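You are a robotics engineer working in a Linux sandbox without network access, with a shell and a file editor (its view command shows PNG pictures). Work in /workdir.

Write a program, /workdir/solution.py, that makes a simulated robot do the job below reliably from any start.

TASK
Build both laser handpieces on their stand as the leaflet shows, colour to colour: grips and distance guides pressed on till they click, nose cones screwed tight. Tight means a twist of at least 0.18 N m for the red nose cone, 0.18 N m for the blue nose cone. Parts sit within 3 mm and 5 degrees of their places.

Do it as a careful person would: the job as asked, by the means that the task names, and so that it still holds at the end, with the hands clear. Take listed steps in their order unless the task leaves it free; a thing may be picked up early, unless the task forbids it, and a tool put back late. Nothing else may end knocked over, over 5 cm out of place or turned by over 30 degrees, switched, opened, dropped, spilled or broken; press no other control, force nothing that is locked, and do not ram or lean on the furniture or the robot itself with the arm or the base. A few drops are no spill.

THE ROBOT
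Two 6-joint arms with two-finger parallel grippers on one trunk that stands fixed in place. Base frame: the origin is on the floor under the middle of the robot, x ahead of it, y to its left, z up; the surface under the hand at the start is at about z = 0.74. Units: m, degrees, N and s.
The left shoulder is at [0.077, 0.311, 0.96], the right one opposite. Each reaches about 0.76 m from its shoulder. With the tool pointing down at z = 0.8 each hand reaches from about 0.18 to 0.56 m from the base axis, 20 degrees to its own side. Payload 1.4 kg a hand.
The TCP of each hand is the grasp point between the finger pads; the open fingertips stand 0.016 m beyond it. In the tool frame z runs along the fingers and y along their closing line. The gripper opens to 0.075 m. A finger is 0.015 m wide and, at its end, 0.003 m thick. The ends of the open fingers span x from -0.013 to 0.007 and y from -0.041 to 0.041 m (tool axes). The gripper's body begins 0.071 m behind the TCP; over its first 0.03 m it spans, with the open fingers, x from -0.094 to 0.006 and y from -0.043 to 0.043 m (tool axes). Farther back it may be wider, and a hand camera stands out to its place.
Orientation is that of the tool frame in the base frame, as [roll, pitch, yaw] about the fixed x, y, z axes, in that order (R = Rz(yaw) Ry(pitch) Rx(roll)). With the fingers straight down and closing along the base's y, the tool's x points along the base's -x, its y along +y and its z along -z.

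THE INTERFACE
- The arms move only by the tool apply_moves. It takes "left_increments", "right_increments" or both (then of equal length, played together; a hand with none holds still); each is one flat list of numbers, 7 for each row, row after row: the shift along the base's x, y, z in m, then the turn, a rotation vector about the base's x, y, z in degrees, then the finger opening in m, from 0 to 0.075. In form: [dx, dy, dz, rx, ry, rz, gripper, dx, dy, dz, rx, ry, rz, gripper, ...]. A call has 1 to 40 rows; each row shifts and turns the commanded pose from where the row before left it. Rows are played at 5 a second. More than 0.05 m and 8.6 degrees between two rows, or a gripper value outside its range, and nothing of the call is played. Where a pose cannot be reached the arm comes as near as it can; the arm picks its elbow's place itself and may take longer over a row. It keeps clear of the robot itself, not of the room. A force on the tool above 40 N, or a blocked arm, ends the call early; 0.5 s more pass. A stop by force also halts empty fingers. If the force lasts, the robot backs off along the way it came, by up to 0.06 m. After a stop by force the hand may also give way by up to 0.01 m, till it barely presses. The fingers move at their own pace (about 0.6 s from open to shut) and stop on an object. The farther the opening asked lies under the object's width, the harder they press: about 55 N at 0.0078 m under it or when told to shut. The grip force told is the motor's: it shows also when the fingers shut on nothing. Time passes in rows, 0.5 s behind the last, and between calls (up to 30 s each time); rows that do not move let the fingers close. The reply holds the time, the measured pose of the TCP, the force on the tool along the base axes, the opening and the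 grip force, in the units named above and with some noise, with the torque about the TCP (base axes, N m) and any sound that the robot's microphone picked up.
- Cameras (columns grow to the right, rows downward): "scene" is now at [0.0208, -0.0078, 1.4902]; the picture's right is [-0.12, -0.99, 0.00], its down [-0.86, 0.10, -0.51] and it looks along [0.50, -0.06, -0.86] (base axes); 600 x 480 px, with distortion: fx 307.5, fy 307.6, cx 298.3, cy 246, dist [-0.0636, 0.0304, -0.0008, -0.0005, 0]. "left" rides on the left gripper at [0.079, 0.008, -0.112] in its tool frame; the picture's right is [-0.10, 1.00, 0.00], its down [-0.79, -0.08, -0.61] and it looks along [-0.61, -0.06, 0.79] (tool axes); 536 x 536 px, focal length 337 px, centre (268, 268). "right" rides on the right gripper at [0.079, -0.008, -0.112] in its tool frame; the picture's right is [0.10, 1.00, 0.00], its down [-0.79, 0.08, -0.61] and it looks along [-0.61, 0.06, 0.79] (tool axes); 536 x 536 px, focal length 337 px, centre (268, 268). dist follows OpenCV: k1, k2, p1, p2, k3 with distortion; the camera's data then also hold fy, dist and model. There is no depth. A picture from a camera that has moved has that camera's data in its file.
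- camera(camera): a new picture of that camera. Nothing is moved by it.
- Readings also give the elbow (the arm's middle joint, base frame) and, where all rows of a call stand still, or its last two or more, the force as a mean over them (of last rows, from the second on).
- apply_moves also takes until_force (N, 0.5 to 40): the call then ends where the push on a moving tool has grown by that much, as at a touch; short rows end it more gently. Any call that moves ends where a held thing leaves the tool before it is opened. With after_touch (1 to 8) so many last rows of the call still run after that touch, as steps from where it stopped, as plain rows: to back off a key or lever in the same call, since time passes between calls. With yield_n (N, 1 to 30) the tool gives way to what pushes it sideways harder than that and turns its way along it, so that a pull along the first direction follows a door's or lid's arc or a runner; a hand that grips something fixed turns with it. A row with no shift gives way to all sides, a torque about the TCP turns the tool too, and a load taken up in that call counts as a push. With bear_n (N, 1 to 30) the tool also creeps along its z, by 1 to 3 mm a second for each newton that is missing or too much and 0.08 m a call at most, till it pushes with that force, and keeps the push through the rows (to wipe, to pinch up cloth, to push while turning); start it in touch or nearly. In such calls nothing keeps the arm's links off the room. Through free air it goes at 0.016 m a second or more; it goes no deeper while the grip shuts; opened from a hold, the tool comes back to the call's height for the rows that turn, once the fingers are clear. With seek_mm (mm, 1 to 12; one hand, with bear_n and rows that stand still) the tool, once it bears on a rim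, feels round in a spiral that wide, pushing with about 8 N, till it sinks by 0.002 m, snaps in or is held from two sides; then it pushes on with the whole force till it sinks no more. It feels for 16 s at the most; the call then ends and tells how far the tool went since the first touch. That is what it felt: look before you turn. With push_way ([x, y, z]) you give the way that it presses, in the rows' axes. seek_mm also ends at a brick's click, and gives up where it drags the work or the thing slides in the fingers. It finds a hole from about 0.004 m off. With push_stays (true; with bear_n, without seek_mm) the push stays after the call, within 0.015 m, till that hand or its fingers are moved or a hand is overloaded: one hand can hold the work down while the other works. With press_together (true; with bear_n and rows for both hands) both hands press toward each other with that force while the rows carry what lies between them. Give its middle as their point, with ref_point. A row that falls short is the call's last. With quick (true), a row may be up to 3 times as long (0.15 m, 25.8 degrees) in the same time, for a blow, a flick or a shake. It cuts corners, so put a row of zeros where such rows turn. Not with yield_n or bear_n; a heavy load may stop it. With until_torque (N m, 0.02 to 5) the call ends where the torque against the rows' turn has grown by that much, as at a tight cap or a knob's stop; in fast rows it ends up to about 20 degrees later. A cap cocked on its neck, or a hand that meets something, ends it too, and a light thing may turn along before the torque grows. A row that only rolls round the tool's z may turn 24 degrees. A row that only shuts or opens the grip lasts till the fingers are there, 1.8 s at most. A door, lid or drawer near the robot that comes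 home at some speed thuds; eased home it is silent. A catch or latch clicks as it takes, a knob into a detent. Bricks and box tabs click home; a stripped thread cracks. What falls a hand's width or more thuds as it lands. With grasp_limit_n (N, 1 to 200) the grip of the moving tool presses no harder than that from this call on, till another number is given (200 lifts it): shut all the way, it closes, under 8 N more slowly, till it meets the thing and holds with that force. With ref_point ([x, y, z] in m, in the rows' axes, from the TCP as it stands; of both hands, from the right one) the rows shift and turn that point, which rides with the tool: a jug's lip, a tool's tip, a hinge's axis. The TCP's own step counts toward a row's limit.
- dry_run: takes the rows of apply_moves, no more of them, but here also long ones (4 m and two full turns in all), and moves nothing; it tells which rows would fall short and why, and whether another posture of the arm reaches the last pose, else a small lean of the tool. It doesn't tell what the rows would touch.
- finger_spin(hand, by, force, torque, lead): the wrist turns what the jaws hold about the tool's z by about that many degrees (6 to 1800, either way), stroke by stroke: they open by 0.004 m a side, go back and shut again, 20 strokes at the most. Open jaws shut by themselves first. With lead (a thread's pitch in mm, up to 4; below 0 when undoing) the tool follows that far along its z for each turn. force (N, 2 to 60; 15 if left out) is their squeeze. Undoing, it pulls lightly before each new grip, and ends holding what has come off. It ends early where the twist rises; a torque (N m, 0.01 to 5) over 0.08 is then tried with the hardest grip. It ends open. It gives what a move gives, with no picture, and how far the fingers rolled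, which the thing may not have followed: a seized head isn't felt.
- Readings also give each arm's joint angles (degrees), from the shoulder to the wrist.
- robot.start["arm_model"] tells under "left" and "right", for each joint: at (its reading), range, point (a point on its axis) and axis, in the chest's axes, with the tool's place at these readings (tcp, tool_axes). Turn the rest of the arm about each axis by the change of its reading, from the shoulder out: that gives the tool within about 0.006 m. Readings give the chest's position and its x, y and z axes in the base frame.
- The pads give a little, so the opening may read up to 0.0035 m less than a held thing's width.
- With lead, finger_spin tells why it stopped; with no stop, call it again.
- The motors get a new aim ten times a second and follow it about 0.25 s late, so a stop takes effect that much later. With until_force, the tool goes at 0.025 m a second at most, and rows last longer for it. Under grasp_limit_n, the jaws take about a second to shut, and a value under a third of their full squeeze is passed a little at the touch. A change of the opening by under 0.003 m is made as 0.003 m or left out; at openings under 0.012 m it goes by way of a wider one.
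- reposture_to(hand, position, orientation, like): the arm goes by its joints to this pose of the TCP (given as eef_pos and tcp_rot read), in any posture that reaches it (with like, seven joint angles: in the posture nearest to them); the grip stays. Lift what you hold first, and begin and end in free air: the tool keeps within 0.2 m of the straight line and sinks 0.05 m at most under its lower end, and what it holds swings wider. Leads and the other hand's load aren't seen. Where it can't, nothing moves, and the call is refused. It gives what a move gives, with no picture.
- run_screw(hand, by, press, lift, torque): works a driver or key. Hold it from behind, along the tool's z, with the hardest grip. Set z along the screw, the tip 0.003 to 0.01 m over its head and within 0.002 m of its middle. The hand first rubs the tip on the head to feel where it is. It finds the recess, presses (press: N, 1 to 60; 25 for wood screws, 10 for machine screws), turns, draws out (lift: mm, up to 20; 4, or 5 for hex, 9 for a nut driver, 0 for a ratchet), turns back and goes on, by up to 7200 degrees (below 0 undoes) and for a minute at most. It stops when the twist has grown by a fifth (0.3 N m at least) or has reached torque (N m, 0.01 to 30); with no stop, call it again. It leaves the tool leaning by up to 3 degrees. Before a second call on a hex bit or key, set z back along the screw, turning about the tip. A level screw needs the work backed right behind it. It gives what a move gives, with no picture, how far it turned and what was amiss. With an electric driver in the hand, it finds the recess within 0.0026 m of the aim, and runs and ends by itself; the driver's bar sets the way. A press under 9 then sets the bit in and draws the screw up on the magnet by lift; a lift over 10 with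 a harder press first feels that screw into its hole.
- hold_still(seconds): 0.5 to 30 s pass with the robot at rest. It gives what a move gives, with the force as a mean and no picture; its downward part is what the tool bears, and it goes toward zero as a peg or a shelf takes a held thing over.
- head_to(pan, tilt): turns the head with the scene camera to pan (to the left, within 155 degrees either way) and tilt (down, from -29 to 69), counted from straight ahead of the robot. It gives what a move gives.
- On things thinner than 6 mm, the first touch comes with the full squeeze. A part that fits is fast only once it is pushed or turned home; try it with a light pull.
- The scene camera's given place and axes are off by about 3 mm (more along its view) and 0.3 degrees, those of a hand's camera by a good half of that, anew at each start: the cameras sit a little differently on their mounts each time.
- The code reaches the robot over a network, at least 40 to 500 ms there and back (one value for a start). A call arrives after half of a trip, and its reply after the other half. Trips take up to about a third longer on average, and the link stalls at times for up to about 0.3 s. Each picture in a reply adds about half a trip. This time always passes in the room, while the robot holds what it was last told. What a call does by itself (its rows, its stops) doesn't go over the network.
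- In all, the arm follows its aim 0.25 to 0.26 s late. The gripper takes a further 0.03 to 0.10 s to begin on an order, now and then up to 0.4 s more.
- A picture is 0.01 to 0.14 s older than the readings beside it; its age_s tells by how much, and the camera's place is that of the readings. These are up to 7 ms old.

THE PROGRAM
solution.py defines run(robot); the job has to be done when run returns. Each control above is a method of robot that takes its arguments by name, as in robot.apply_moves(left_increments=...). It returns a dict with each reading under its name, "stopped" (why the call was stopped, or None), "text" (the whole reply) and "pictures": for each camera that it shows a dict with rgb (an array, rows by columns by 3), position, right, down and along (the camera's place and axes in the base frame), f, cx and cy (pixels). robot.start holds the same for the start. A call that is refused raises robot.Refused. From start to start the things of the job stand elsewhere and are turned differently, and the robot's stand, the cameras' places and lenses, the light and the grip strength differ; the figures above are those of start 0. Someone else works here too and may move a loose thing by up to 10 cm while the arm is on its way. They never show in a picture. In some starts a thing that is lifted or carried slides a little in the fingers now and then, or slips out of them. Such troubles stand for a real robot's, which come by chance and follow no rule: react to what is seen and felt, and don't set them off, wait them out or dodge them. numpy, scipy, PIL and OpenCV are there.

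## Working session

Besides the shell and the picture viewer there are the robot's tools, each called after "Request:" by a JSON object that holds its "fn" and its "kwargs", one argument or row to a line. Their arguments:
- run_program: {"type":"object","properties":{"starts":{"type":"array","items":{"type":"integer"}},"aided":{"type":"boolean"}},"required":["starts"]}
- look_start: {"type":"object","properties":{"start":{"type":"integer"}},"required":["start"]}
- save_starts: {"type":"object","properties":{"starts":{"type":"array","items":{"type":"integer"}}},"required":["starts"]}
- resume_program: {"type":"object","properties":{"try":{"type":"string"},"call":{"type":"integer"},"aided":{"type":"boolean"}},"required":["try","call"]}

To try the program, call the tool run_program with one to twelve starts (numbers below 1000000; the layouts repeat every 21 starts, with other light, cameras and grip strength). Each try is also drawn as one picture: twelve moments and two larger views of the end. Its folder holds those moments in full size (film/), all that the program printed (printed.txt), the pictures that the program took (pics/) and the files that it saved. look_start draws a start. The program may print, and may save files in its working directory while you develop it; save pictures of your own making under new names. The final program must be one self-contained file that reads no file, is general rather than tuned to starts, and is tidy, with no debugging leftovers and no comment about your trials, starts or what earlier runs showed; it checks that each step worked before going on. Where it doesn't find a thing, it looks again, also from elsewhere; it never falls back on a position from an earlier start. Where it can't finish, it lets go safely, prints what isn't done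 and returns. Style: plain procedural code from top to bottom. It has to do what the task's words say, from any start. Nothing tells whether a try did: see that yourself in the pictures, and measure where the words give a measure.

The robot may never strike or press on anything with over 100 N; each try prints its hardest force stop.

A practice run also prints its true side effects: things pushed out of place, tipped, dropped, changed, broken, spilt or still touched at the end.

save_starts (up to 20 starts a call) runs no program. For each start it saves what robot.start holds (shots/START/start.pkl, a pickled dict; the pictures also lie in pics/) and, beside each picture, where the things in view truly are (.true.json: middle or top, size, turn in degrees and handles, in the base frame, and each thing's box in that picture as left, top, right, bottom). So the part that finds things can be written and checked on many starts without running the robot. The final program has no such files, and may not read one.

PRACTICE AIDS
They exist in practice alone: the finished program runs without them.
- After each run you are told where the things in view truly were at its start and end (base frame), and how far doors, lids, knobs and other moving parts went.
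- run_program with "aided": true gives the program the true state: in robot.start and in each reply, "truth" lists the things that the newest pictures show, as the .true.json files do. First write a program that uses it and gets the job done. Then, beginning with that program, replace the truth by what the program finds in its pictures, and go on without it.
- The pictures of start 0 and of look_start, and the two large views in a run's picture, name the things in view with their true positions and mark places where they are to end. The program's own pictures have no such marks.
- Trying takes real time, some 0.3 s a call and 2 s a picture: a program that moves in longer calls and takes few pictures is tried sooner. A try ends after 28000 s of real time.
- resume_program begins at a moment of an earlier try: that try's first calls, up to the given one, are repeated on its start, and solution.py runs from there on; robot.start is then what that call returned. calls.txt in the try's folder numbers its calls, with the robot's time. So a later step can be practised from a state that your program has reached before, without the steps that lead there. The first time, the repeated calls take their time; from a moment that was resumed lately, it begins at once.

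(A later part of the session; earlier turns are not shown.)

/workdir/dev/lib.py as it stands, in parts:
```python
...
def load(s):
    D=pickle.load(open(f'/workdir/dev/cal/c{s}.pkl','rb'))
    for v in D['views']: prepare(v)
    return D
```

Request:
{"fn": "run_program", "kwargs": {
  "starts": [100,101,102,103,104,105,106,107,108,109,110,111],
  "aided": true
}}

```text
start 100: the program ran to its end; ended at 1028 s after 653 calls; force stops 0; side effects: none; picture: runs/027_start100/film.png
truly, at the start (base frame, m): handpiece stand middle [0.514, -0.142, 0.762], turned -12.0 degrees; red focus lens middle [0.48, -0.349, 0.757], turned -89.0 degrees; tip lens middle [0.525, -0.368, 0.752], turned -89.0 degrees; blue focus lens middle [0.482, -0.439, 0.757], turned -89.0 degrees; tip lens middle [0.526, -0.418, 0.752], turned -89.0 degrees; red handpiece grip middle [0.567, 0.065, 0.792], turned -91.0 degrees; red nose cone middle [0.489, 0.157, 0.77], turned -91.0 degrees; red distance guide middle [0.572, -0.45, 0.771], turned -89.0 degrees; blue handpiece grip middle [0.569, 0.155, 0.792], turned -91.0 degrees; blue nose cone middle [0.487, 0.067, 0.77], turned -91.0 degrees; blue distance guide middle [0.569, -0.334, 0.771], turned -89.0 degrees; optics tray middle [0.526, -0.393, 0.747], turned -89.0 degrees; grip tray middle [0.528, 0.111, 0.747], turned -91.0 degrees
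truly, at the end (base frame, m): handpiece stand middle [0.514, -0.142, 0.762], turned -12.0 degrees; red focus lens middle [0.48, -0.349, 0.757], turned -89.0 degrees; tip lens middle [0.525, -0.368, 0.752], turned -89.0 degrees; blue focus lens middle [0.341, -0.286, 0.751], turned -96.0 degrees; tip lens middle [0.526, -0.418, 0.752], turned -89.0 degrees; red handpiece grip middle [0.458, -0.124, 0.816], turned -112.0 degrees; red nose cone middle [0.489, 0.157, 0.77], turned -91.0 degrees; red distance guide middle [0.572, -0.45, 0.771], turned -89.0 degrees; blue handpiece grip middle [0.572, -0.148, 0.816], turned -117.0 degrees; blue nose cone middle [0.487, 0.067, 0.77], turned -91.0 degrees; blue distance guide middle [0.569, -0.334, 0.771], turned -89.0 degrees; optics tray middle [0.526, -0.393, 0.747], turned -89.0 degrees; grip tray middle [0.528, 0.111, 0.747], turned -91.0 degrees

start 101: the program ran to its end; ended at 1199 s after 764 calls; force stops 0; side effects: none; picture: runs/027_start101/film.png
truly, at the start (base frame, m): handpiece stand middle [0.522, -0.001, 0.762], turned 5.0 degrees; red focus lens middle [0.48, -0.245, 0.757], turned -90.0 degrees; tip lens middle [0.525, -0.265, 0.752], turned -90.0 degrees; blue focus lens middle [0.48, -0.335, 0.757], turned -90.0 degrees; tip lens middle [0.525, -0.315, 0.752], turned -90.0 degrees; red handpiece grip middle [0.565, 0.165, 0.792], turned -90.0 degrees; red nose cone middle [0.485, 0.255, 0.77], turned -90.0 degrees; red distance guide middle [0.57, -0.348, 0.771], turned -90.0 degrees; blue handpiece grip middle [0.565, 0.255, 0.792], turned -90.0 degrees; blue nose cone middle [0.485, 0.165, 0.77], turned -90.0 degrees; blue distance guide middle [0.57, -0.232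, 0.771], turned -90.0 degrees; optics tray middle [0.525, -0.29, 0.747], turned -90.0 degrees; grip tray middle [0.525, 0.21, 0.747], turned -90.0 degrees
truly, at the end (base frame, m): handpiece stand middle [0.522, -0.001, 0.762], turned 5.0 degrees; red handpiece grip middle [0.464, -0.001, 0.816], turned -115.0 degrees; red nose cone middle [0.464, -0.001, 0.878], turned -137.0 degrees; red distance guide middle [0.464, -0.001, 0.919], turned -47.0 degrees; blue handpiece grip middle [0.579, 0.011, 0.816], turned -118.0 degrees; blue nose cone middle [0.579, 0.011, 0.878], turned -131.0 degrees; blue distance guide middle [0.579, 0.011, 0.919], turned -67.0 degrees; optics tray middle [0.525, -0.29, 0.747], turned -90.0 degrees; grip tray middle [0.525, 0.21, 0.747], turned -90.0 degrees

start 102: the program ran to its end; ended at 1325 s after 607 calls; force stops 0; side effects: none; picture: runs/027_start102/film.png
truly, at the start (base frame, m): handpiece stand middle [0.502, 0.021, 0.762], turned -155.0 degrees; red focus lens middle [0.48, -0.195, 0.757], turned -90.0 degrees; tip lens middle [0.525, -0.215, 0.752], turned -90.0 degrees; blue focus lens middle [0.48, -0.285, 0.757], turned -90.0 degrees; tip lens middle [0.525, -0.265, 0.752], turned -90.0 degrees; red handpiece grip middle [0.569, 0.211, 0.792], turned -87.0 degrees; red nose cone middle [0.484, 0.297, 0.77], turned -87.0 degrees; red distance guide middle [0.57, -0.298, 0.771], turned -90.0 degrees; blue handpiece grip middle [0.564, 0.301, 0.792], turned -87.0 degrees; blue nose cone middle [0.489, 0.207, 0.77], turned -87.0 degrees; blue distance guide middle [0.57, -0.182, 0.771], turned -90.0 degrees; grip tray middle [0.527, 0.254, 0.747], turned -87.0 degrees; optics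 tray middle [0.525, -0.24, 0.747], turned -90.0 degrees
truly, at the end (base frame, m): handpiece stand middle [0.502, 0.021, 0.762], turned -155.0 degrees; red handpiece grip middle [0.557, 0.041, 0.816], turned -112.0 degrees; red nose cone middle [0.557, 0.041, 0.878], turned -137.0 degrees; red distance guide middle [0.557, 0.041, 0.919], turned -42.0 degrees; blue handpiece grip middle [0.452, -0.009, 0.816], turned -127.0 degrees; blue nose cone middle [0.452, -0.009, 0.878], turned -131.0 degrees; blue distance guide middle [0.452, -0.009, 0.919], turned -65.0 degrees; optics tray middle [0.527, -0.239, 0.747], turned -90.0 degrees; grip tray middle [0.527, 0.254, 0.747], turned -87.0 degrees

start 103: the program ran to its end; ended at 1171 s after 575 calls; force stops 0; side effects: none; picture: runs/027_start103/film.png
truly, at the start (base frame, m): handpiece stand middle [0.524, 0.04, 0.762], turned 11.0 degrees; red focus lens middle [0.48, -0.195, 0.757], turned -90.0 degrees; tip lens middle [0.525, -0.215, 0.752], turned -90.0 degrees; blue focus lens middle [0.48, -0.285, 0.757], turned -90.0 degrees; tip lens middle [0.525, -0.265, 0.752], turned -90.0 degrees; red handpiece grip middle [0.558, 0.229, 0.792], turned -95.0 degrees; red nose cone middle [0.486, 0.326, 0.77], turned -95.0 degrees; red distance guide middle [0.57, -0.298, 0.771], turned -90.0 degrees; blue handpiece grip middle [0.566, 0.319, 0.792], turned -95.0 degrees; blue nose cone middle [0.478, 0.236, 0.77], turned -95.0 degrees; blue distance guide middle [0.57, -0.182, 0.771], turned -90.0 degrees; grip tray middle [0.522, 0.278, 0.747], turned -95.0 degrees; optics tray middle [0.525, -0.24, 0.747], turned -90.0 degrees
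truly, at the end (base frame, m): handpiece stand middle [0.524, 0.04, 0.762], turned 11.0 degrees; red handpiece grip middle [0.465, 0.035, 0.816], turned -123.0 degrees; red nose cone middle [0.465, 0.035, 0.878], turned -151.0 degrees; red distance guide middle [0.465, 0.035, 0.919], turned -50.0 degrees; blue handpiece grip middle [0.579, 0.058, 0.816], turned -127.0 degrees; blue nose cone middle [0.579, 0.058, 0.878], turned -140.0 degrees; blue distance guide middle [0.579, 0.058, 0.919], turned -68.0 degrees; grip tray middle [0.522, 0.277, 0.747], turned -95.0 degrees; optics tray middle [0.525, -0.24, 0.747], turned -90.0 degrees

start 104: the program ran to its end; ended at 1206 s after 542 calls; force stops 0; side effects: none; picture: runs/027_start104/film.png
truly, at the start (base frame, m): handpiece stand middle [0.51, 0.056, 0.762], turned 29.0 degrees; red focus lens middle [0.48, -0.145, 0.757], turned -90.0 degrees; tip lens middle [0.525, -0.165, 0.752], turned -90.0 degrees; blue focus lens middle [0.48, -0.235, 0.757], turned -90.0 degrees; tip lens middle [0.525, -0.215, 0.752], turned -90.0 degrees; red handpiece grip middle [0.572, 0.292, 0.792], turned -79.0 degrees; red nose cone middle [0.476, 0.365, 0.77], turned -79.0 degrees; red distance guide middle [0.57, -0.248, 0.771], turned -90.0 degrees; blue handpiece grip middle [0.554, 0.38, 0.792], turned -79.0 degrees; blue nose cone middle [0.493, 0.277, 0.77], turned -79.0 degrees; blue distance guide middle [0.57, -0.132, 0.771], turned -90.0 degrees; grip tray middle [0.524, 0.329, 0.747], turned -79.0 degrees; optics tray middle [0.525, -0.19, 0.747], turned -90.0 degrees
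truly, at the end (base frame, m): handpiece stand middle [0.51, 0.056, 0.762], turned 29.0 degrees; tip lens middle [0.558, 0.089, 0.906], turned -55.0 degrees; red handpiece grip middle [0.456, 0.033, 0.816], turned -115.0 degrees; red nose cone middle [0.456, 0.033, 0.878], turned -140.0 degrees; red distance guide middle [0.456, 0.033, 0.919], turned -55.0 degrees; blue handpiece grip middle [0.558, 0.089, 0.816], turned -114.0 degrees; blue nose cone middle [0.558, 0.089, 0.878], turned -134.0 degrees; blue distance guide middle [0.558, 0.089, 0.919], turned -72.0 degrees; grip tray middle [0.524, 0.329, 0.747], turned -79.0 degrees; optics tray middle [0.525, -0.19, 0.747], turned -90.0 degrees

start 105: the program ran to its end; ended at 1002 s after 590 calls; force stops 0; side effects: none; picture: runs/027_start105/film.png
truly, at the start (base frame, m): handpiece stand middle [0.516, 0.048, 0.762], turned 168.0 degrees; red focus lens middle [0.48, -0.195, 0.757], turned -90.0 degrees; tip lens middle [0.525, -0.215, 0.752], turned -90.0 degrees; blue focus lens middle [0.48, -0.285, 0.757], turned -90.0 degrees; tip lens middle [0.525, -0.265, 0.752], turned -90.0 degrees; red handpiece grip middle [0.565, 0.215, 0.792], turned -90.0 degrees; red nose cone middle [0.485, 0.305, 0.77], turned -90.0 degrees; red distance guide middle [0.57, -0.298, 0.771], turned -90.0 degrees; blue handpiece grip middle [0.565, 0.305, 0.792], turned -90.0 degrees; blue nose cone middle [0.485, 0.215, 0.77], turned -90.0 degrees; blue distance guide middle [0.57, -0.182, 0.771], turned -90.0 degrees; optics tray middle [0.525, -0.24, 0.747], turned -90.0 degrees; grip tray middle [0.525, 0.26, 0.747], turned -90.0 degrees
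truly, at the end (base frame, m): handpiece stand middle [0.516, 0.048, 0.762], turned 168.0 degrees; red handpiece grip middle [0.571, 0.03, 0.816], turned -109.0 degrees; red nose cone middle [0.571, 0.03, 0.878], turned -141.0 degrees; red distance guide middle [0.571, 0.03, 0.919], turned -59.0 degrees; blue handpiece grip middle [0.458, 0.054, 0.816], turned -125.0 degrees; blue nose cone middle [0.458, 0.054, 0.878], turned -127.0 degrees; blue distance guide middle [0.458, 0.054, 0.919], turned -62.0 degrees; optics tray middle [0.526, -0.237, 0.747], turned -90.0 degrees; grip tray middle [0.525, 0.26, 0.747], turned -90.0 degrees

start 106: the program ran to its end; ended at 1114 s after 567 calls; force stops 0; side effects: none; picture: runs/027_start106/film.png
truly, at the start (base frame, m): handpiece stand middle [0.533, 0.013, 0.762], turned -61.0 degrees; red focus lens middle [0.48, -0.195, 0.757], turned -90.0 degrees; tip lens middle [0.525, -0.215, 0.752], turned -90.0 degrees; blue focus lens middle [0.48, -0.285, 0.757], turned -90.0 degrees; tip lens middle [0.525, -0.265, 0.752], turned -90.0 degrees; red handpiece grip middle [0.565, 0.221, 0.792], turned -92.0 degrees; red nose cone middle [0.487, 0.313, 0.77], turned -92.0 degrees; red distance guide middle [0.57, -0.298, 0.771], turned -90.0 degrees; blue handpiece grip middle [0.567, 0.311, 0.792], turned -92.0 degrees; blue nose cone middle [0.485, 0.223, 0.77], turned -92.0 degrees; blue distance guide middle [0.57, -0.182, 0.771], turned -90.0 degrees; grip tray middle [0.526, 0.267, 0.747], turned -92.0 degrees; optics tray middle [0.525, -0.24, 0.747], turned -90.0 degrees
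truly, at the end (base frame, m): handpiece stand middle [0.533, 0.013, 0.762], turned -61.0 degrees; tip lens middle [0.567, -0.035, 0.906], turned -72.0 degrees; red handpiece grip middle [0.51, 0.066, 0.816], turned -111.0 degrees; red nose cone middle [0.51, 0.066, 0.878], turned -139.0 degrees; red distance guide middle [0.51, 0.066, 0.919], turned -49.0 degrees; blue handpiece grip middle [0.567, -0.035, 0.816], turned -131.0 degrees; blue nose cone middle [0.567, -0.035, 0.878], turned -140.0 degrees; blue distance guide middle [0.349, -0.106, 0.767], turned -67.0 degrees; grip tray middle [0.526, 0.267, 0.747], turned -92.0 degrees; optics tray middle [0.525, -0.24, 0.747], turned -90.0 degrees

start 107: the program ran to its end; ended at 1081 s after 550 calls; force stops 0; side effects: none; picture: runs/027_start107/film.png
truly, at the start (base frame, m): handpiece stand middle [0.512, 0.029, 0.762], turned 14.0 degrees; red focus lens middle [0.48, -0.195, 0.757], turned -90.0 degrees; tip lens middle [0.525, -0.215, 0.752], turned -90.0 degrees; blue focus lens middle [0.48, -0.285, 0.757], turned -90.0 degrees; tip lens middle [0.525, -0.265, 0.752], turned -90.0 degrees; red handpiece grip middle [0.569, 0.195, 0.792], turned -90.0 degrees; red nose cone middle [0.488, 0.284, 0.77], turned -90.0 degrees; red distance guide middle [0.57, -0.298, 0.771], turned -90.0 degrees; blue handpiece grip middle [0.568, 0.285, 0.792], turned -90.0 degrees; blue nose cone middle [0.489, 0.194, 0.77], turned -90.0 degrees; blue distance guide middle [0.57, -0.182, 0.771], turned -90.0 degrees; optics tray middle [0.525, -0.24, 0.747], turned -90.0 degrees; grip tray middle [0.529, 0.24, 0.747], turned -90.0 degrees
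truly, at the end (base frame, m): handpiece stand middle [0.512, 0.029, 0.762], turned 14.0 degrees; red handpiece grip middle [0.454, 0.02, 0.816], turned -118.0 degrees; red nose cone middle [0.454, 0.02, 0.878], turned -145.0 degrees; red distance guide middle [0.454, 0.02, 0.919], turned -50.0 degrees; blue handpiece grip middle [0.567, 0.049, 0.816], turned -117.0 degrees; blue nose cone middle [0.567, 0.049, 0.878], turned -115.0 degrees; blue distance guide middle [0.567, 0.049, 0.919], turned -56.0 degrees; optics tray middle [0.525, -0.24, 0.747], turned -90.0 degrees; grip tray middle [0.529, 0.24, 0.747], turned -90.0 degrees

start 108: the program ran to its end; ended at 1064 s after 608 calls; force stops 0; side effects: none; picture: runs/027_start108/film.png
truly, at the start (base frame, m): handpiece stand middle [0.446, 0.066, 0.762], turned -76.0 degrees; red focus lens middle [0.48, -0.145, 0.757], turned -90.0 degrees; tip lens middle [0.525, -0.165, 0.752], turned -90.0 degrees; blue focus lens middle [0.48, -0.235, 0.757], turned -90.0 degrees; tip lens middle [0.525, -0.215, 0.752], turned -90.0 degrees; red handpiece grip middle [0.565, 0.286, 0.792], turned -88.0 degrees; red nose cone middle [0.483, 0.374, 0.77], turned -88.0 degrees; red distance guide middle [0.57, -0.248, 0.771], turned -90.0 degrees; blue handpiece grip middle [0.563, 0.376, 0.792], turned -88.0 degrees; blue nose cone middle [0.485, 0.284, 0.77], turned -88.0 degrees; blue distance guide middle [0.57, -0.132, 0.771], turned -90.0 degrees; grip tray middle [0.524, 0.33, 0.747], turned -88.0 degrees; optics tray middle [0.525, -0.19, 0.747], turned -90.0 degrees
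truly, at the end (base frame, m): handpiece stand middle [0.446, 0.066, 0.762], turned -76.0 degrees; tip lens middle [0.466, 0.011, 0.906], turned -64.0 degrees; red handpiece grip middle [0.437, 0.124, 0.816], turned -114.0 degrees; red nose cone middle [0.437, 0.124, 0.878], turned -143.0 degrees; red distance guide middle [0.437, 0.124, 0.919], turned -49.0 degrees; blue handpiece grip middle [0.466, 0.011, 0.816], turned -137.0 degrees; blue nose cone middle [0.466, 0.011, 0.878], turned -141.0 degrees; blue distance guide middle [0.321, 0.106, 0.767], turned -52.0 degrees; optics tray middle [0.525, -0.19, 0.747], turned -90.0 degrees; grip tray middle [0.524, 0.33, 0.747], turned -88.0 degrees

start 109: the program ran to its end; ended at 1152 s after 521 calls; force stops 0; side effects: none; picture: runs/027_start109/film.png
truly, at the start (base frame, m): handpiece stand middle [0.494, 0.016, 0.762], turned -142.0 degrees; red focus lens middle [0.48, -0.195, 0.757], turned -90.0 degrees; tip lens middle [0.525, -0.215, 0.752], turned -90.0 degrees; blue focus lens middle [0.48, -0.285, 0.757], turned -90.0 degrees; tip lens middle [0.525, -0.265, 0.752], turned -90.0 degrees; red handpiece grip middle [0.564, 0.211, 0.792], turned -93.0 degrees; red nose cone middle [0.489, 0.305, 0.77], turned -93.0 degrees; red distance guide middle [0.57, -0.298, 0.771], turned -90.0 degrees; blue handpiece grip middle [0.569, 0.301, 0.792], turned -93.0 degrees; blue nose cone middle [0.484, 0.215, 0.77], turned -93.0 degrees; blue distance guide middle [0.57, -0.182, 0.771], turned -90.0 degrees; grip tray middle [0.527, 0.258, 0.747], turned -93.0 degrees; optics tray middle [0.525, -0.24, 0.747], turned -90.0 degrees
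truly, at the end (base frame, m): handpiece stand middle [0.494, 0.016, 0.762], turned -142.0 degrees; tip lens middle [0.544, 0.047, 0.906], turned -51.0 degrees; tip lens middle [0.365, -0.092, 0.748], turned -61.0 degrees; red handpiece grip middle [0.544, 0.047, 0.816], turned -114.0 degrees; red nose cone middle [0.544, 0.047, 0.878], turned -147.0 degrees; red distance guide middle [0.57, -0.298, 0.771], turned -90.0 degrees; blue handpiece grip middle [0.452, -0.024, 0.816], turned -135.0 degrees; blue nose cone middle [0.452, -0.024, 0.878], turned -142.0 degrees; blue distance guide middle [0.57, -0.182, 0.771], turned -90.0 degrees; grip tray middle [0.527, 0.258, 0.747], turned -93.0 degrees; optics tray middle [0.525, -0.24, 0.747], turned -90.0 degrees; handpiece leaflet middle [0.763, 0.09, 0.873], turned -90.0 degrees

start 110: the program ran to its end; ended at 1161 s after 559 calls; force stops 0; side effects: none; picture: runs/027_start110/film.png
truly, at the start (base frame, m): handpiece stand middle [0.439, 0.146, 0.762], turned 30.0 degrees; red focus lens middle [0.48, -0.095, 0.757], turned -90.0 degrees; tip lens middle [0.525, -0.115, 0.752], turned -90.0 degrees; blue focus lens middle [0.48, -0.185, 0.757], turned -90.0 degrees; tip lens middle [0.525, -0.165, 0.752], turned -90.0 degrees; red handpiece grip middle [0.581, 0.345, 0.792], turned -85.0 degrees; red nose cone middle [0.494, 0.429, 0.77], turned -85.0 degrees; red distance guide middle [0.57, -0.198, 0.771], turned -90.0 degrees; blue handpiece grip middle [0.574, 0.435, 0.792], turned -85.0 degrees; blue nose cone middle [0.502, 0.339, 0.77], turned -85.0 degrees; blue distance guide middle [0.57, -0.082, 0.771], turned -90.0 degrees; optics tray middle [0.525, -0.14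, 0.747], turned -90.0 degrees; grip tray middle [0.538, 0.387, 0.747], turned -85.0 degrees
truly, at the end (base frame, m): handpiece stand middle [0.439, 0.146, 0.762], turned 30.0 degrees; tip lens middle [0.351, 0.286, 0.748], turned -51.0 degrees; tip lens middle [0.525, -0.165, 0.752], turned -90.0 degrees; red handpiece grip middle [0.386, 0.122, 0.816], turned -124.0 degrees; red nose cone middle [0.386, 0.122, 0.878], turned -148.0 degrees; red distance guide middle [0.57, -0.198, 0.771], turned -90.0 degrees; blue handpiece grip middle [0.486, 0.18, 0.816], turned -120.0 degrees; blue nose cone middle [0.486, 0.18, 0.878], turned -124.0 degrees; blue distance guide middle [0.57, -0.082, 0.771], turned -90.0 degrees; grip tray middle [0.538, 0.387, 0.747], turned -85.0 degrees; optics tray middle [0.525, -0.14, 0.747], turned -90.0 degrees

start 111: the program ran to its end; ended at 960 s after 529 calls; force stops 0; side effects: none; picture: runs/027_start111/film.png
truly, at the start (base frame, m): handpiece stand middle [0.493, -0.038, 0.762], turned -91.0 degrees; red focus lens middle [0.43, -0.245, 0.757], turned -90.0 degrees; tip lens middle [0.475, -0.265, 0.752], turned -90.0 degrees; blue focus lens middle [0.43, -0.335, 0.757], turned -90.0 degrees; tip lens middle [0.475, -0.315, 0.752], turned -90.0 degrees; red handpiece grip middle [0.518, 0.181, 0.792], turned -89.0 degrees; red nose cone middle [0.437, 0.27, 0.77], turned -89.0 degrees; red distance guide middle [0.52, -0.348, 0.771], turned -90.0 degrees; blue handpiece grip middle [0.517, 0.271, 0.792], turned -89.0 degrees; blue nose cone middle [0.438, 0.18, 0.77], turned -89.0 degrees; blue distance guide middle [0.52, -0.232, 0.771], turned -90.0 degrees; grip tray middle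 [0.478, 0.225, 0.747], turned -89.0 degrees; optics tray middle [0.475, -0.29, 0.747], turned -90.0 degrees
truly, at the end (base frame, m): handpiece stand middle [0.493, -0.038, 0.762], turned -91.0 degrees; red handpiece grip middle [0.5, 0.019, 0.816], turned -111.0 degrees; red nose cone middle [0.5, 0.019, 0.878], turned -137.0 degrees; red distance guide middle [0.5, 0.019, 0.919], turned -49.0 degrees; blue handpiece grip middle [0.497, -0.097, 0.816], turned -130.0 degrees; blue nose cone middle [0.497, -0.097, 0.878], turned -142.0 degrees; blue distance guide middle [0.497, -0.097, 0.919], turned -73.0 degrees; optics tray middle [0.475, -0.29, 0.747], turned -90.0 degrees; grip tray middle [0.478, 0.225, 0.747], turned -89.0 degrees
```

```bash
cd /workdir; cat > /tmp/sum.py <<'E'
import sys,glob,re
for d in sorted(glob.glob(f'/workdir/runs/{sys.argv[1]}_start*')):
    L=open(d+'/printed.txt').read().split('\n');out=[];cur=''
    for l in L:
        l=re.sub(' +',' ',l).strip()
        if l.startswith('====='): cur=l[6:];n=0
        if l.startswith('plan'):
            n+=1
            if n>1: out.append(f'{cur}: replan{n}')
        if l.startswith(('lost','put down','FAILED','DONE','Trace','stand')) or (l.startswith('find') and cur): out.append(f'{cur}: {l[:90]}')
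        if l.startswith('#') and 'torque grew' not in l and not l.endswith('heard: snap'): out.append(f'{cur}: {l[:110]}')
    print(d[-12:]);print('   '+'\n   '.join(out[:int(sys.argv[2]) if len(sys.argv)>2 else 14]))
E
python3 /tmp/sum.py 027
```

```text
027_start100
   focus blue: put down [ 315.99 -103.49 772.88] [-0.01 -0.01 1. ]
   focus blue: find focus blue [ 311.62 -106.59 742.61] [0. 0. 1.] 0.75 319.19
   focus blue: replan2
   focus blue: put down [ 355.71 -221.41 773.25] [0.01 0. 1. ]
   focus blue: find focus blue [ 349.96 -226.15 741.92] [0. 0. 1.] 0.77 325.05
   focus blue: replan3
   focus blue: put down [ 356.54 -359.61 772.73] [ 0.02 -0.01 1. ]
   focus blue: find focus blue [ 350.38 -360.97 741.63] [0. 0. 1.] 0.75 315.25
   focus blue: replan4
   focus blue: put down [ 357.81 -161.26 774.04] [-0. 0. 1.]
   focus blue: find focus blue [ 350.1 -168.97 742.22] [0. 0. 1.] 0.76 320.12
   focus blue: replan5
   focus blue: put down [ 314.83 -280.68 772.49] [-0.01 -0. 1. ]
   focus blue: #610 right hand out of reach, approached as far as the arm can: row 17 (row 17: the arm would meet the robot's
027_start101
   cone blue: #419 left hand out of reach, approached as far as the arm can: row 1 (row 1: the arm can't take that pose from
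   guide red: DONE
027_start102
   cone red: #266 left hand out of reach, approached as far as the arm can: row 1 (row 1: the arm can't take that pose from
   guide red: #568 stops so far: 1 | stopped in row 4 (right hand): the arm was blocked; the commanded pose is now the measu
   guide red: #569 heard: snap | stops so far: 1
   guide red: #570 stops so far: 1
   guide red: #571 stops so far: 1
   guide red: #572 stops so far: 1
   guide red: #573 stops so far: 1
   guide red: #574 stops so far: 1
   guide blue: #576 stops so far: 1
   guide blue: #578 stops so far: 1
   guide blue: #580 stops so far: 1
   guide blue: #582 stops so far: 1
   guide blue: #583 stops so far: 1
   guide blue: #584 stops so far: 1
027_start103
   guide red: DONE
027_start104
   guide red: DONE
027_start105
   guide red: #550 stops so far: 1 | stopped in row 4 (right hand): the arm was blocked; the commanded pose is now the measu
   guide red: #551 heard: snap | stops so far: 1
   guide red: #552 stops so far: 1
   guide red: #553 stops so far: 1
   guide red: #554 stops so far: 1
   guide red: #555 stops so far: 1
   guide red: #556 stops so far: 1
   guide blue: #558 stops so far: 1
   guide blue: #560 stops so far: 1
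   guide blue: #562 stops so far: 1
   guide blue: #564 stops so far: 1
   guide blue: #565 stops so far: 1
   guide blue: #566 stops so far: 1
   guide blue: #567 stops so far: 1
027_start106
   tip gold: find tip gold [ 554.31 -251.47 744.61] [0. 0. 1.] 0.86 229.02
   tip gold: replan2
   guide blue: put down [ 346.49 -108.82 761.46] [0. 0. 1.]
   guide blue: #529 right hand out of reach, approached as far as the arm can: row 11 (row 11: the arm would meet the robot's
   guide blue: #530 right hand out of reach, approached as far as the arm can: row 1 (row 1: the arm would meet the robot's b
   guide blue: #552 left hand out of reach, approached as far as the arm can: row 10 (row 10: the arm would meet the robot's 
   guide blue: FAILED
027_start107
   cone blue: find cone blue [547.42 204.42 748.14] [0. 0. 1.] 0.85 388.64
   cone blue: replan2
   cone blue: #229 left hand out of reach, approached as far as the arm can: row 1 (row 1: the arm can't take that pose from
   guide red: DONE
027_start108
   guide blue: put down [ 346.22 -109.18 753.22] [0.02 0.01 1. ]
   guide blue: #510 right hand out of reach, approached as far as the arm can: row 1 (row 1: the arm can't take that pose fro
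   guide blue: find guide blue [ 351.38 -107.4 739.51] [0. 0. 1.] 0.56 197.69
   guide blue: replan2
   guide blue: put down [308.78 108.74 740.23] [-0.01 0. 1. ]
   guide blue: #569 left hand out of reach, approached as far as the arm can: row 9 (row 9: the arm would meet the robot's bo
   guide blue: #593 right hand out of reach, approached as far as the arm can: row 9 (row 9: the arm would meet the robot's b
   guide blue: FAILED
027_start109
   tip gold: put down [362.39 -98.75 761.73] [ 0. -0. 1.]
   tip gold: #485 right hand out of reach, approached as far as the arm can: row 11 (row 11: the arm would meet the robot's
   tip gold: #486 right hand out of reach, approached as far as the arm can: row 1 (row 1: the arm would meet the robot's b
   tip gold: #506 left hand out of reach, approached as far as the arm can: row 10 (row 10: the arm would meet the robot's 
   tip gold: FAILED
027_start110
   tip gold: put down [349.94 280.87 763.99] [ 0. -0. 1.]
   tip gold: #519 left hand out of reach, approached as far as the arm can: row 8 (row 8: the arm would meet the robot's bo
   tip gold: #520 left hand out of reach, approached as far as the arm can: row 1 (row 1: the arm would meet the robot's bo
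   tip gold: #521 left hand out of reach, approached as far as the arm can: row 2 (row 2: the arm would meet the robot's bo
   tip gold: #549 right hand out of reach, approached as far as the arm can: row 16 (row 16: the arm would meet the robot's
   tip gold: #550 right hand out of reach, approached as far as the arm can: row 1 (row 1: the arm would meet the robot's b
   tip gold: FAILED
027_start111
   guide blue: DONE
```

```bash
cd /workdir && c(){ cut -c1-150 | sed 's/  */ /g' | grep -v 'there\|^route'; }; echo 100; sed -n '/===== focus blue/,/put down/p' runs/027_start100/printed.txt | head -42 | c; for s in 106 108; do echo $s; sed -n '/===== guide blue/,/put down/p' runs/027_start$s/printed.txt | head -30| c; done; for s in 109 110; do echo $s; grep -B12 -m1 'put down' runs/027_start$s/printed.txt | c; done; for s in 102 105; do echo $s; sed -n '/===== guide red/,/checkpoint/p' runs/027_start$s/printed.txt | c | grep -v 'stops so far: 1$'; done
```

```text
100
===== focus blue
plan 2.05 right 30 -18.04 16.66
loose [ 0.96 -0.62 -0.34] 0.68 0.77
loose [ 0.42 -0.6 -0.25] 0.60 0.77
grasp [ 1.02 -0.42 -0.29]
held [-0.92 0.23 0.89] -0.60 0.60 9
held [-0.13 0.05 0.38] 0.23 0.55 9
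stack grip [-0.35 1.01 -0.28] 0.69 144.95
 down e [ 0.29 -0.49 17.26] t [-0.6 0.2] F [ 0.6 -0.1 0.3] w 19.8
 down e [ 0.13 -0.33 14.45] t [-0.6 0.3] F [ 1.5 -0.7 0.5] w 19.8
 down e [ 0.16 0.12 11.46] t [-0.7 0.3] F [1.9 0.1 0.4] w 19.8
 down e [-0.64 1.39 8.68] t [-0.5 -0.1] F [ 1.3 0.4 -0.1] w 19.8
 down e [-0.95 1.02 3.08] t [-0.6 0.2] F [1.2 0.5 0.6] w 19.8
 down e [-0.36 0.47 2.88] t [-0.8 0.5] F [1.6 0.8 1. ] w 19.8
 down e [0.79 0.03 1.43] t [-1.1 0.7] F [ 1.7 -0.3 1.4] w 19.8
 down e [ 1.5 0.02 -1.06] t [-1.4 0.7] F [-1.7 -0.4 0.3] w 19.8
 down e [ 1.7 0.3 -0.8] t [-1.5 0.7] F [ 3.9 -1.2 2.6] w 19.8
 down e [ 1.78 0.3 -1. ] t [-1.6 0.7] F [-0.7 -0.3 1.4] w 19.8
 feel0.0 e [ 1.67 0.23 -1.67] t [-1.6 0.7] F [ 0.4 -1.1 2. ] w 19.8
 feel0.0 e [ 0.68 0.22 -6.85] t [-1.1 0.8] F [-1.4 -0.5 -0.2] w 20.1
 feel1.0 e [ 0.78 -0.22 -9.83] t [-1.2 1. ] F [1.3 0. 0.4] w 19.8
 press5 e [ 0.62 -0.21 -12.9 ] t [-0.6 0.5] F [-2.8 -1. 3.3] w 19.8
 press1 e [ 1.24 -0.02 -11.8 ] t [-0.7 0.4] F [ 1.3 -0.6 0.6] w 19.8
stack grip [-0.27 0.47 -0.16] 0.73 164.34
gap [-0.02 0.01 0.82] 0.33 ([0.571, -0.148], -54.0, 1, [0.852, 0.878])
 press0 e [ 1.17 -0.08 -9.8 ] t [-0.6 0.3] F [-2.6 -1.4 -1.5] w 19.8
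held [-0.01 0.04 0.27] 1.00 0.46 105
stack grip [ 0.6 -0.7 0.04] 0.70 155.19
 down e [ 0.78 0.86 10.47] t [2.1 0.4] F [-6.3 0.8 -1.9] w 19.8
 down e [-1.82 0.33 1.02] t [2.4 0.6] F [ 4.1 -0.2 -0.7] w 19.8
 down e [-0.37 0.34 2.51] t [1. 0.6] F [ 4.6 -1.1 0.3] w 19.8
 down e [0.13 0.71 1.06] t [0.5 0.6] F [2.4 0.3 0.1] w 19.8
106
===== guide blue
plan 2.67 right 40 13.07 27.65
loose [ 0.22 -0.36 0.52] 0.87 0.77
loose [-0.06 -0.01 0.15] 0.74 0.74
grasp [ 0.8 -0.31 0.44]
held [-0.73 -0.09 5.28] 12.52 0.80 9
held [-1.22 -0.07 1.7 ] 0.21 0.76 9
put down [ 346.49 -108.82 761.46] [0. 0. 1.]
108
===== guide blue
plan 1.74 right 25 18.30 37.58
loose [ 0.19 -0.2 0.4 ] 0.78 0.77
loose [-0.15 -0.08 -0.2 ] 0.70 0.77
grasp [ 0.03 -0.07 0.76]
held [-4.73 -0. -2.43] 21.21 0.58 105
held [-2.81 -0. 3.18] 0.69 0.67 9
put down [ 346.22 -109.18 753.22] [0.02 0.01 1. ]
109
 down e [0.84 0.04 1.71] t [-1.3 -0. ] F [ 2.6 -0.3 2.8] w 16.0
 down e [1.01 0.01 1.54] t [-1.8 0. ] F [2.1 0.1 2.8] w 16.0
 down e [1.06 0.27 1.54] t [-1.9 0. ] F [2.3 0.2 2.4] w 16.0
 down e [1.07 0.18 1.43] t [-2.2 0. ] F [ 1.2 -0.1 2.8] w 16.0
 down e [0.97 0.18 1.4 ] t [-2.1 0. ] F [ 1.6 -0.3 1.7] w 16.0
 feel0.0 e [0.79 0.23 1.03] t [-2.3 0. ] F [ 1.8 -0.7 4.1] w 16.0
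 feel0.0 e [0.64 0.1 0.61] t [-2.3 0.1] F [ 1.3 -0.6 5.7] w 16.0
 feel1.0 e [0.56 0.3 0.61] t [-2.5 0. ] F [-1.1 -0.4 2.6] w 16.0
 feel1.5 e [0.4 0.54 0.59] t [-2.5 0.1] F [-0.4 -0.7 3.2] w 16.0
 feel2.0 e [ 0.32 0.25 -0.06] t [-2.7 0.1] F [-1.6 -1.2 4.9] w 16.0
 press0 e [1.09 2.46 1.97] t [-0.8 -0. ] F [-3.6 0.6 -1. ] w 16.0
held [ 1.12 0.08 -1.62] 1.04 0.62 9
put down [362.39 -98.75 761.73] [ 0. -0. 1.]
110
 down e [ 2.05 -0.03 -0.79] t [-0.2 -0.5] F [1.4 0.6 4. ] w 16.1
 down e [ 3.15 -0.03 -1.75] t [-0.6 -0.5] F [1.2 1. 1.1] w 16.1
 feel0.0 e [ 3.14 -0.03 -2.41] t [-0.6 -0.5] F [0.9 0.6 3.2] w 16.1
 feel0.0 e [ 3. -0.37 -2.82] t [-0.6 -0.5] F [1.4 0.8 5.1] w 16.1
 feel1.0 e [ 3.3 -0.37 -3.1 ] t [-0.7 -0.5] F [-0.9 0.6 6.5] w 16.1
 feel1.5 e [ 3.75 -0. -2.99] t [-0.9 -0.6] F [-0.9 0.2 4.2] w 16.1
 feel2.0 e [ 4.6 -1.12 -3.6 ] t [-1.1 -0.6] F [-1.7 -0.2 5.9] w 16.1
 press5 e [ 4.58 0.05 -3. ] t [-1.1 -0.2] F [-1.4 -0.9 3.7] w 16.1
 press1 e [ 3.95 0.45 -2.01] t [-0.9 0.1] F [-1.3 -0.1 0.8] w 16.1
stack cone [-0.55 0.3 -0.11] 0.85 116.26
gap [-0.11 0.2 6.07] 0.49 ([0.486, 0.181], -63.0, 3, [0.903, 0.92])
 press0 e [ 3.45 0.71 -1.41] t [-0.7 0.1] F [ 0.5 -0.3 -0.5] w 16.1
put down [349.94 280.87 763.99] [ 0. -0. 1.]
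102
===== guide red
plan 3.66 right 45 0.11 46.56
loose [-1.15 -0.45 0.57] 0.91 0.77
loose [ 0.62 -0.06 -0.29] 0.72 0.77
grasp [ 0.86 -0.05 0.17]
held [-0.63 0.05 2.9 ] 6.94 0.83 9
held [ 0.07 0.09 -0.06] 0.01 0.87 9
stack cone [ 0.07 0.2 -0.4 ] 0.89 116.13
 down e [ 1.57 0.84 17.07] t [ 0.3 -0. ] F [0.1 0.2 0.7] w 31.3
 down e [-0.29 0.36 13.02] t [0.6 0.5] F [1.4 0.5 1.3] w 31.3
 down e [-0.16 0.57 12.74] t [0.6 0.5] F [-0.6 0.3 1.1] w 31.3
 down e [0.67 0.63 9.93] t [0.3 0.5] F [ 0.7 -0.2 1.1] w 31.3
 down e [0.02 0.63 7.34] t [0.4 0.5] F [-0. -0.2 1.1] w 31.3
 down e [-0.19 0.63 3.26] t [0.1 0.6] F [ 1.8 -0.4 1.3] w 31.3
 down e [-0.48 1.07 1.18] t [0.2 0.7] F [-1.3 0.9 1. ] w 31.3
 down e [0.03 0.08 1.46] t [-0. 0.7] F [0. 0.7 1. ] w 31.3
 down e [ 0.15 -1.91 -0.5 ] t [0. 0.4] F [0.6 0.4 0.9] w 31.3
 down e [ 0.24 -0.6 -1.57] t [-0.2 -0. ] F [ 0.8 -1.1 1.5] w 31.3
 feel0.0 e [-0.19 0.37 -4.35] t [-0.2 -0.2] F [-0.2 0. 3.1] w 31.3
 feel0.0 e [ 1.37 1.31 -11.47] t [ 0. -0.5] F [-0.8 0.1 2.1] w 31.3
 press5 e [ 1.25 -0.08 -11.65] t [-0.2 -0.1] F [ 2.7 -0.4 5.9] w 31.3
 press8 e [ 0.85 -0.2 -12.92] t [-0.2 -0.1] F [ 2.4 -0.8 7.2] w 31.3
 press11 e [ 0.42 0.02 -13.89] t [-0.4 -0.2] F [ 1.8 -0.2 10.8] w 31.3
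 press14 e [ -0.01 0.18 -15.39] t [-0.3 -0.3] F [-2.5 -0.3 13.7] w 31.3
 press17 e [ -1.1 0.21 -17.08] t [-0.2 -0.3] F [-4.1 0.2 16.9] w 31.3
 press20 e [ -1.82 0.32 -18.9 ] t [-0.1 -0.4] F [-3.6 0.4 19.2] w 31.3
 press23 e [ -3.49 0.77 -24.99] t [ 0.2 -0.4] F [-6.5 0.7 22.6] w 31.3
 press26 e [ -4.55 0.82 -29.28] t [ 0.5 -0.5] F [-10. 0.6 25.4] w 31.3
 press29 e [ -4.69 1.57 -30.63] t [ 0.3 -0.7] F [-12.5 -0.2 31.5] w 31.3
 #568 stops so far: 1 | stopped in row 4 (right hand): the arm was blocked; the commanded pose is now the measured one
 press32 e [ 2.76 3.37 -12.51] t [-3.4 -1.1] F [-5.2 0.3 4.4] w 31.3
 press23 e [ -3.72 2.35 -31.98] t [ 2.9 -0.9] F [-12. 0.6 26.6] w 31.6
 press14 e [ 1.34 2.17 -21.16] t [ 0.5 -0.7] F [-10.4 0.5 23.3] w 31.3
 press5 e [ 2.3 1.95 -16.95] t [ 0. -0.6] F [-4.7 -0.2 8.2] w 31.3
 press1 e [ 2.91 1.54 -14.95] t [-0.1 -0.4] F [-0.8 -0.8 5.5] w 31.3
stack cone [0.39 0.33 0.36] 0.94 91.13
gap [-0.24 -0.15 0.3 ] 0.87 ([0.557, 0.041], -42.0, 0, [0.893, 0.946])
checkpoint guidered 575
105
===== guide red
plan 3.05 right 45 -0.33 32.09
loose [-0.47 -0.13 1.12] 0.95 0.77
loose [ 0.23 -0.52 -0.27] 0.70 0.76
grasp [ 0.92 -0.02 0.33]
held [-0.58 0.18 2.4 ] 5.96 0.90 9
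held [-0.35 0.04 0.46] 0.19 0.88 9
stack cone [-0.85 -0.39 -0.5 ] 0.74 103.79
 down e [ 0.77 -0.3 17.89] t [1.3 0.3] F [-2.3 0.4 -0.2] w 31.3
 down e [ 0.4 -0.22 15.59] t [1.6 0.2] F [-2.3 0.4 0.2] w 31.3
 down e [ 0.41 0.58 14.56] t [ 1.7 -0.2] F [-3.3 0.7 0.5] w 31.3
 down e [ 0.33 0.7 13.26] t [ 1.8 -0.2] F [-1.3 -0.4 0.6] w 31.3
 down e [-0.79 0.64 8.11] t [ 2.4 -0.2] F [-2.5 0.3 0.2] w 31.3
 down e [-1.27 -0.72 -0.68] t [2. 0.1] F [4.1 0.5 0.4] w 31.3
 down e [-0.23 -0.49 -0.79] t [1. 0.1] F [4.5 1.1 0.9] w 31.3
 down e [ 0.58 -0.48 -1.42] t [0.3 0.1] F [ 4.1 -0.8 -0.2] w 31.3
 feel0.0 e [ 1.54 0.01 -3.16] t [-0.1 0.1] F [ 3.7 -1.3 2.3] w 31.3
 feel0.0 e [ 1.16 0.46 -4.15] t [-0.1 0.2] F [-1.9 0.9 1.4] w 31.3
 feel1.0 e [ 1.09 0.44 -3.94] t [-0.1 0.2] F [1.4 0.3 2. ] w 31.3
 feel1.5 e [ 0.93 0.36 -3.85] t [-0.1 0.2] F [ 0.1 -1.1 0.2] w 31.3
 feel2.0 e [ 1.74 0.01 -7.96] t [0.1 0.4] F [ 0.3 -0.4 2.3] w 31.3
 press5 e [ 2.16 1.03 -11.21] t [-0.3 0.6] F [3.7 0.6 5.9] w 31.3
 press8 e [ 2.01 1.98 -12.62] t [-0.4 0.4] F [1.7 0.1 8.7] w 31.3
 press11 e [ 1.79 1.97 -14.01] t [-0.5 0.4] F [-2.5 -0.2 11.3] w 31.3
 press14 e [ 1.53 2.03 -15.22] t [-0.4 0.4] F [ 0. 0.8 15.7] w 31.3
 press17 e [ 1.22 2.08 -16.97] t [-0.5 0.4] F [-4.4 0.4 18.2] w 31.3
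 press20 e [ -0.49 2. -20.29] t [-0.3 0.4] F [-5.9 -0. 21.5] w 31.3
 press23 e [ -2.16 1.98 -28.21] t [0.2 0.4] F [-8.1 -0.3 23.6] w 31.3
 press26 e [ -2.32 1.93 -30.09] t [0.2 0.4] F [-10.1 0.3 28.5] w 31.3
 press29 e [ -2.4 1.92 -31.62] t [-0.5 0.4] F [-11.5 0.2 32.6] w 31.3
 #550 stops so far: 1 | stopped in row 4 (right hand): the arm was blocked; the commanded pose is now the measured one
 press32 e [ 3.99 2.22 -12.25] t [-4. 0.3] F [-7.5 -1. 3.2] w 31.3
 press23 e [ -0.72 1.31 -31.44] t [2.6 0.2] F [-14.6 1. 25.9] w 31.3
 press14 e [ 3.34 1.44 -21.88] t [0.7 0.2] F [-12.2 -0.9 23.3] w 31.3
 press5 e [ 3.84 1.42 -16.9 ] t [-0.1 0.1] F [-6.4 -0.1 8.7] w 31.3
 press1 e [ 4.09 1.84 -14.72] t [-0.2 0.1] F [-4.1 0.1 2.8] w 31.3
stack cone [0.94 0.62 0.2 ] 0.75 72.57
gap [-0.24 -0.05 0.53] 0.89 ([0.571, 0.03], -59.0, 0, [0.893, 0.946])
checkpoint guidered 557
```

```bash
cd /workdir && c(){ cut -c1-${1:-150} | sed 's/  */ /g' | grep -v 'there\|^route'; }; for s in 101 102 107; do grep -B3 -A2 'out of reach' runs/027_start$s/printed.txt | c 230; done; grep -h 'out of reach' runs/027_start{106,108,110}/printed.txt | c 300 | head -5;  python3 - <<'E'
import json,glob,re
for t in json.load(open(glob.glob('/workdir/shots/0/**/*scene*.true.json',recursive=True)[0])):
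    if 'tray' in t['name'] or 'stand' in t['name'] or 'leaf' in t['name']: print(t)
for d in sorted(glob.glob('/workdir/runs/027_start*')):
    L=open(d+'/printed.txt').read().split('\n');out=[];res=[]
    for l in L:
        if l.startswith('strokes'):
            a=l.split();out.append('\n   %s %s %.0f:'%(a[1],a[2],float(a[3])-float(a[4])));y=re.findall(r'\], (-?[\d.]+), \d',l);y0=float(y[0])-float(y[1]) if len(y)==2 else None;pre=''
        if l.startswith('   #') and 'stopped' in l: pre='T' if 'torque grew' in l else 'S'
        if l.startswith('stroke '):
            a=l.split();y=re.findall(r'\], (-?[\d.]+), \d',l)
            if pre or float(a[3])>1080:
                rel=(y0-(float(y[0])-float(y[1]))+180)%360-180 if y0 is not None and len(y)==2 else 999
                out.append('%s%s %.0f/%.0f[%+.0f]'%(pre,a[1][1:],float(a[2]),float(a[3]),rel))
            pre=''
    print(d[-3:],' '.join(out))
E
```

```text
 #413 stopped in row 3 (left hand): the torque grew by the amount asked; the commanded pose is now the measured one
stroke 0.12 6.26 663.88 -0.07 38.10 ([0.58, 0.011], -57.0, 0, [0.855, 0.907]) ([0.579, 0.011], -114.0, 0, [0.767, 0.864])
stroke 0.12 95.59 759.48 0.04 37.60 ([0.579, 0.01], -153.0, 0, [0.854, 0.906]) ([0.579, 0.01], -114.0, 0, [0.767, 0.864])
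 #419 left hand out of reach, approached as far as the arm can: row 1 (row 1: the arm can't take that pose from this posture; short by 0.0 m and 4.0 degrees)
stroke 0.12 95.24 854.72 0.09 37.80 ([0.579, 0.01], 112.0, 0, [0.854, 0.906]) ([0.579, 0.01], -114.0, 0, [0.767, 0.864])
 #435 stopped in row 10 (left hand): the torque grew by the amount asked; the commanded pose is now the measured one
stack grip [-1.03 0.11 -0.33] 0.92 97.05
stack grip [ 0.36 -0.11 -0.43] 0.89 160.04
stroke 0.12 119.71 119.71 0.07 37.80 ([0.556, 0.041], 126.0, 0, [0.858, 0.91]) ([0.557, 0.041], -109.0, 0, [0.767, 0.864])
 #266 left hand out of reach, approached as far as the arm can: row 1 (row 1: the arm can't take that pose from this posture; short by 0.0 m and 3.0 degrees)
stroke 0.12 118.00 237.71 0.09 38.10 ([0.556, 0.041], 8.0, 0, [0.857, 0.909]) ([0.556, 0.041], -109.0, 0, [0.767, 0.864])
stroke 0.12 118.42 356.13 0.10 38.10 ([0.556, 0.041], -111.0, 0, [0.856, 0.908]) ([0.556, 0.041], -109.0, 0, [0.767, 0.864])
stack grip [-0.42 0.41 -0.32] 0.87 152.81
stroke 0.12 118.69 118.69 0.07 37.60 ([0.566, 0.049], 149.0, 0, [0.858, 0.91]) ([0.566, 0.049], -115.0, 0, [0.767, 0.864])
stroke 0.12 119.54 238.23 0.08 38.10 ([0.566, 0.049], 29.0, 0, [0.857, 0.909]) ([0.566, 0.049], -115.0, 0, [0.767, 0.864])
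 #229 left hand out of reach, approached as far as the arm can: row 1 (row 1: the arm can't take that pose from this posture; short by 0.0 m and 3.0 degrees)
stroke 0.12 118.30 356.53 0.07 37.80 ([0.566, 0.049], -90.0, 0, [0.856, 0.908]) ([0.566, 0.049], -115.0, 0, [0.767, 0.864])
stroke 0.12 118.70 475.23 0.09 37.60 ([0.566, 0.049], 151.0, 0, [0.856, 0.908]) ([0.566, 0.049], -115.0, 0, [0.767, 0.864])
 #529 right hand out of reach, approached as far as the arm can: row 11 (row 11: the arm would meet the robot's body; short by 0.007 m and 1.0 degrees)
 #530 right hand out of reach, approached as far as the arm can: row 1 (row 1: the arm would meet the robot's body; short by 0.005 m and 1.0 degrees)
 #552 left hand out of reach, approached as far as the arm can: row 10 (row 10: the arm would meet the robot's body; short by 0.02 m and 1.0 degrees)
 #510 right hand out of reach, approached as far as the arm can: row 1 (row 1: the arm can't take that pose from this posture; short by 0.0 m and 3.0 degrees)
 #569 left hand out of reach, approached as far as the arm can: row 9 (row 9: the arm would meet the robot's body; short by 0.013 m and 2.0 degrees)Traceback (most recent call last):
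  File "<stdin>", line 3, in <module>
TypeError: string indices must be integers, not 'str'
```

```bash
cd /workdir && cat > /tmp/tips.py <<'E'
import glob,re,sys
for d in sorted(glob.glob(f'/workdir/runs/{sys.argv[1]}_start*')):
    L=open(d+'/printed.txt').read().split('\n');out=[];on=False;last=None
    for l in L:
        l=re.sub(' +',' ',l).strip().replace('[ ','[')
        if l.startswith('====='):
            on=sys.argv[2] in l
            if on: out.append('\n  ')
        if not on: continue
        m=re.match(r'(\S+) e \[(\S+) (\S+) (\S+?) ?\]',l)
        if m and m[1]=='down': last=m
        elif last: out.append('| dn(%.1f %.1f %.1f)'%tuple(float(x) for x in last.groups()[1:]));last=None
        if m and m[1].startswith('feel'): out.append('%.1f'%float(m[4]))
        if m and m[1]=='press1': out.append('P%.1f'%float(m[4]))
        if l.startswith('gap'): out.append('g'+l.split(']')[0].split()[-1])
        if l.startswith('plan'): out.append(l.split()[2][0]+l.split()[3])
        if l.startswith('put'): out.append('PUT')
    print(d[-3:],' '.join(out)[:900])
E
python3 /tmp/tips.py 027 tip
```

```text
100 
101 
   r45 | dn(-0.1 0.4 -5.2) P-5.9 g0.38 g0.12 
   r40 | dn(0.8 -0.5 0.6) 0.1 -0.6 -0.6 -1.3 -6.9 P-6.2 g-0.26 g-0.12
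102 
   r45 | dn(0.6 -0.5 2.3) 1.8 1.1 0.9 -3.2 -5.1 P-4.2 g0.82 g-0.08 
   r35 | dn(1.1 0.4 -0.9) -0.8 -1.2 -1.2 -2.2 -6.5 P-5.2 g2.59 g-0.58
103 
   r50 | dn(1.3 -0.2 -0.7) -1.8 -7.4 P-6.0 g0.12 g-0. 
   r40 | dn(0.2 -0.0 1.1) 0.2 -0.3 -0.3 -0.7 -1.2 | dn(0.8 -0.9 -0.0) -0.7 -1.5 -1.5 -1.3 -1.8 | dn(1.6 -0.1 0.1) -0.8 -1.6 -1.9 -2.0 -6.8 P-5.7 g0.57 g-0.15
104 
   r50 | dn(0.7 0.0 -0.2) -1.6 -5.2 P-6.7 g0.18 g-0.24 
   r40 | dn(1.5 -0.0 -2.2) -6.3 P-6.4 g0.86 g-0.53
105 
   r50 | dn(0.8 0.2 0.2) -0.7 -1.1 -5.1 P-3.8 g1.75 g0.16 
   r40 | dn(1.3 0.4 1.4) 0.0 -0.5 -0.6 -0.7 -4.4 P-3.4 g2.83 | dn(3.3 -0.2 -3.7) -4.1 -5.0 P-4.5 g2.54 g0.25
106 
   r45 r40 | dn(-0.1 0.5 -0.0) -0.9 -1.4 -6.8 P-6.4 g0.55 g-0.42 
   r40 | dn(1.3 0.1 -0.9) -1.3 -1.9 -1.9 -2.0 -3.5 P-7.4 g-0.2 g-0.26
107 
   r50 | dn(1.3 0.2 0.5) -0.1 -1.1 -1.3 -0.8 -6.4 P-5.3 g0.33 g-0.14 
   r35 | dn(1.5 -0.6 -0.8) -1.2 -1.6 -2.1 -2.1 -7.2 P-6.5 g-0.11 g-0.32
108 
   r40 | dn(0.5 -1.2 0.2) -0.1 -0.7 -0.7 -1.0 -1.6 | dn(0.9 0.1 0.0) -0.8 -1.2 -1.2 -1.3 -7.2 P-6.7 g-0.17 g-0.36 
   r40 | dn(0.6 -0.1 0.3) -0.6 -1.8 -3.5 -4.0 -6.8 P-6.0 g-0.14 g-0.26
109 
   r45 | dn(0.9 -0.5 0.7) -0.2 -0.7 -0.7 -0.8 -1.5 | dn(0.8 0.4 -4.4) P-4.5 g-0.16 g0.21 
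   r40 | dn(1.0 0.2 1.4) 1.0 0.6 0.6 0.6 -0.1 PUT
110 
   l40 | dn(1.3 -0.0 -1.0) -1.5 -1.6 -3.0 -3.2 -3.5 P-1.6 g8.69 | dn(2.2 -0.2 -2.0) -2.7 -3.2 -3.4 -3.4 -3.7 P-2.0 g8.45 | dn(2.4 -0.3 -1.6) -2.3 -2.9 -2.7 -2.8 -3.2 P-1.3 g5.98 | dn(-0.1 -1.2 -0.8) -1.2 -1.5 -1.6 -2.8 -3.1 P-2.0 g6.08 | dn(3.1 -0.0 -1.8) -2.4 -2.8 -3.1 -3.0 -3.6 P-2.0 g6.07 PUT
111 
   r35 | dn(0.6 0.2 -0.8) -1.5 -2.3 -2.9 -3.4 -8.5 P-7.5 g-0.3 g0.02 
   r40 | dn(2.3 -0.2 -0.8) -1.9 -3.1 -4.0 -4.3 P-7.2 g-0.23 g0.06
```

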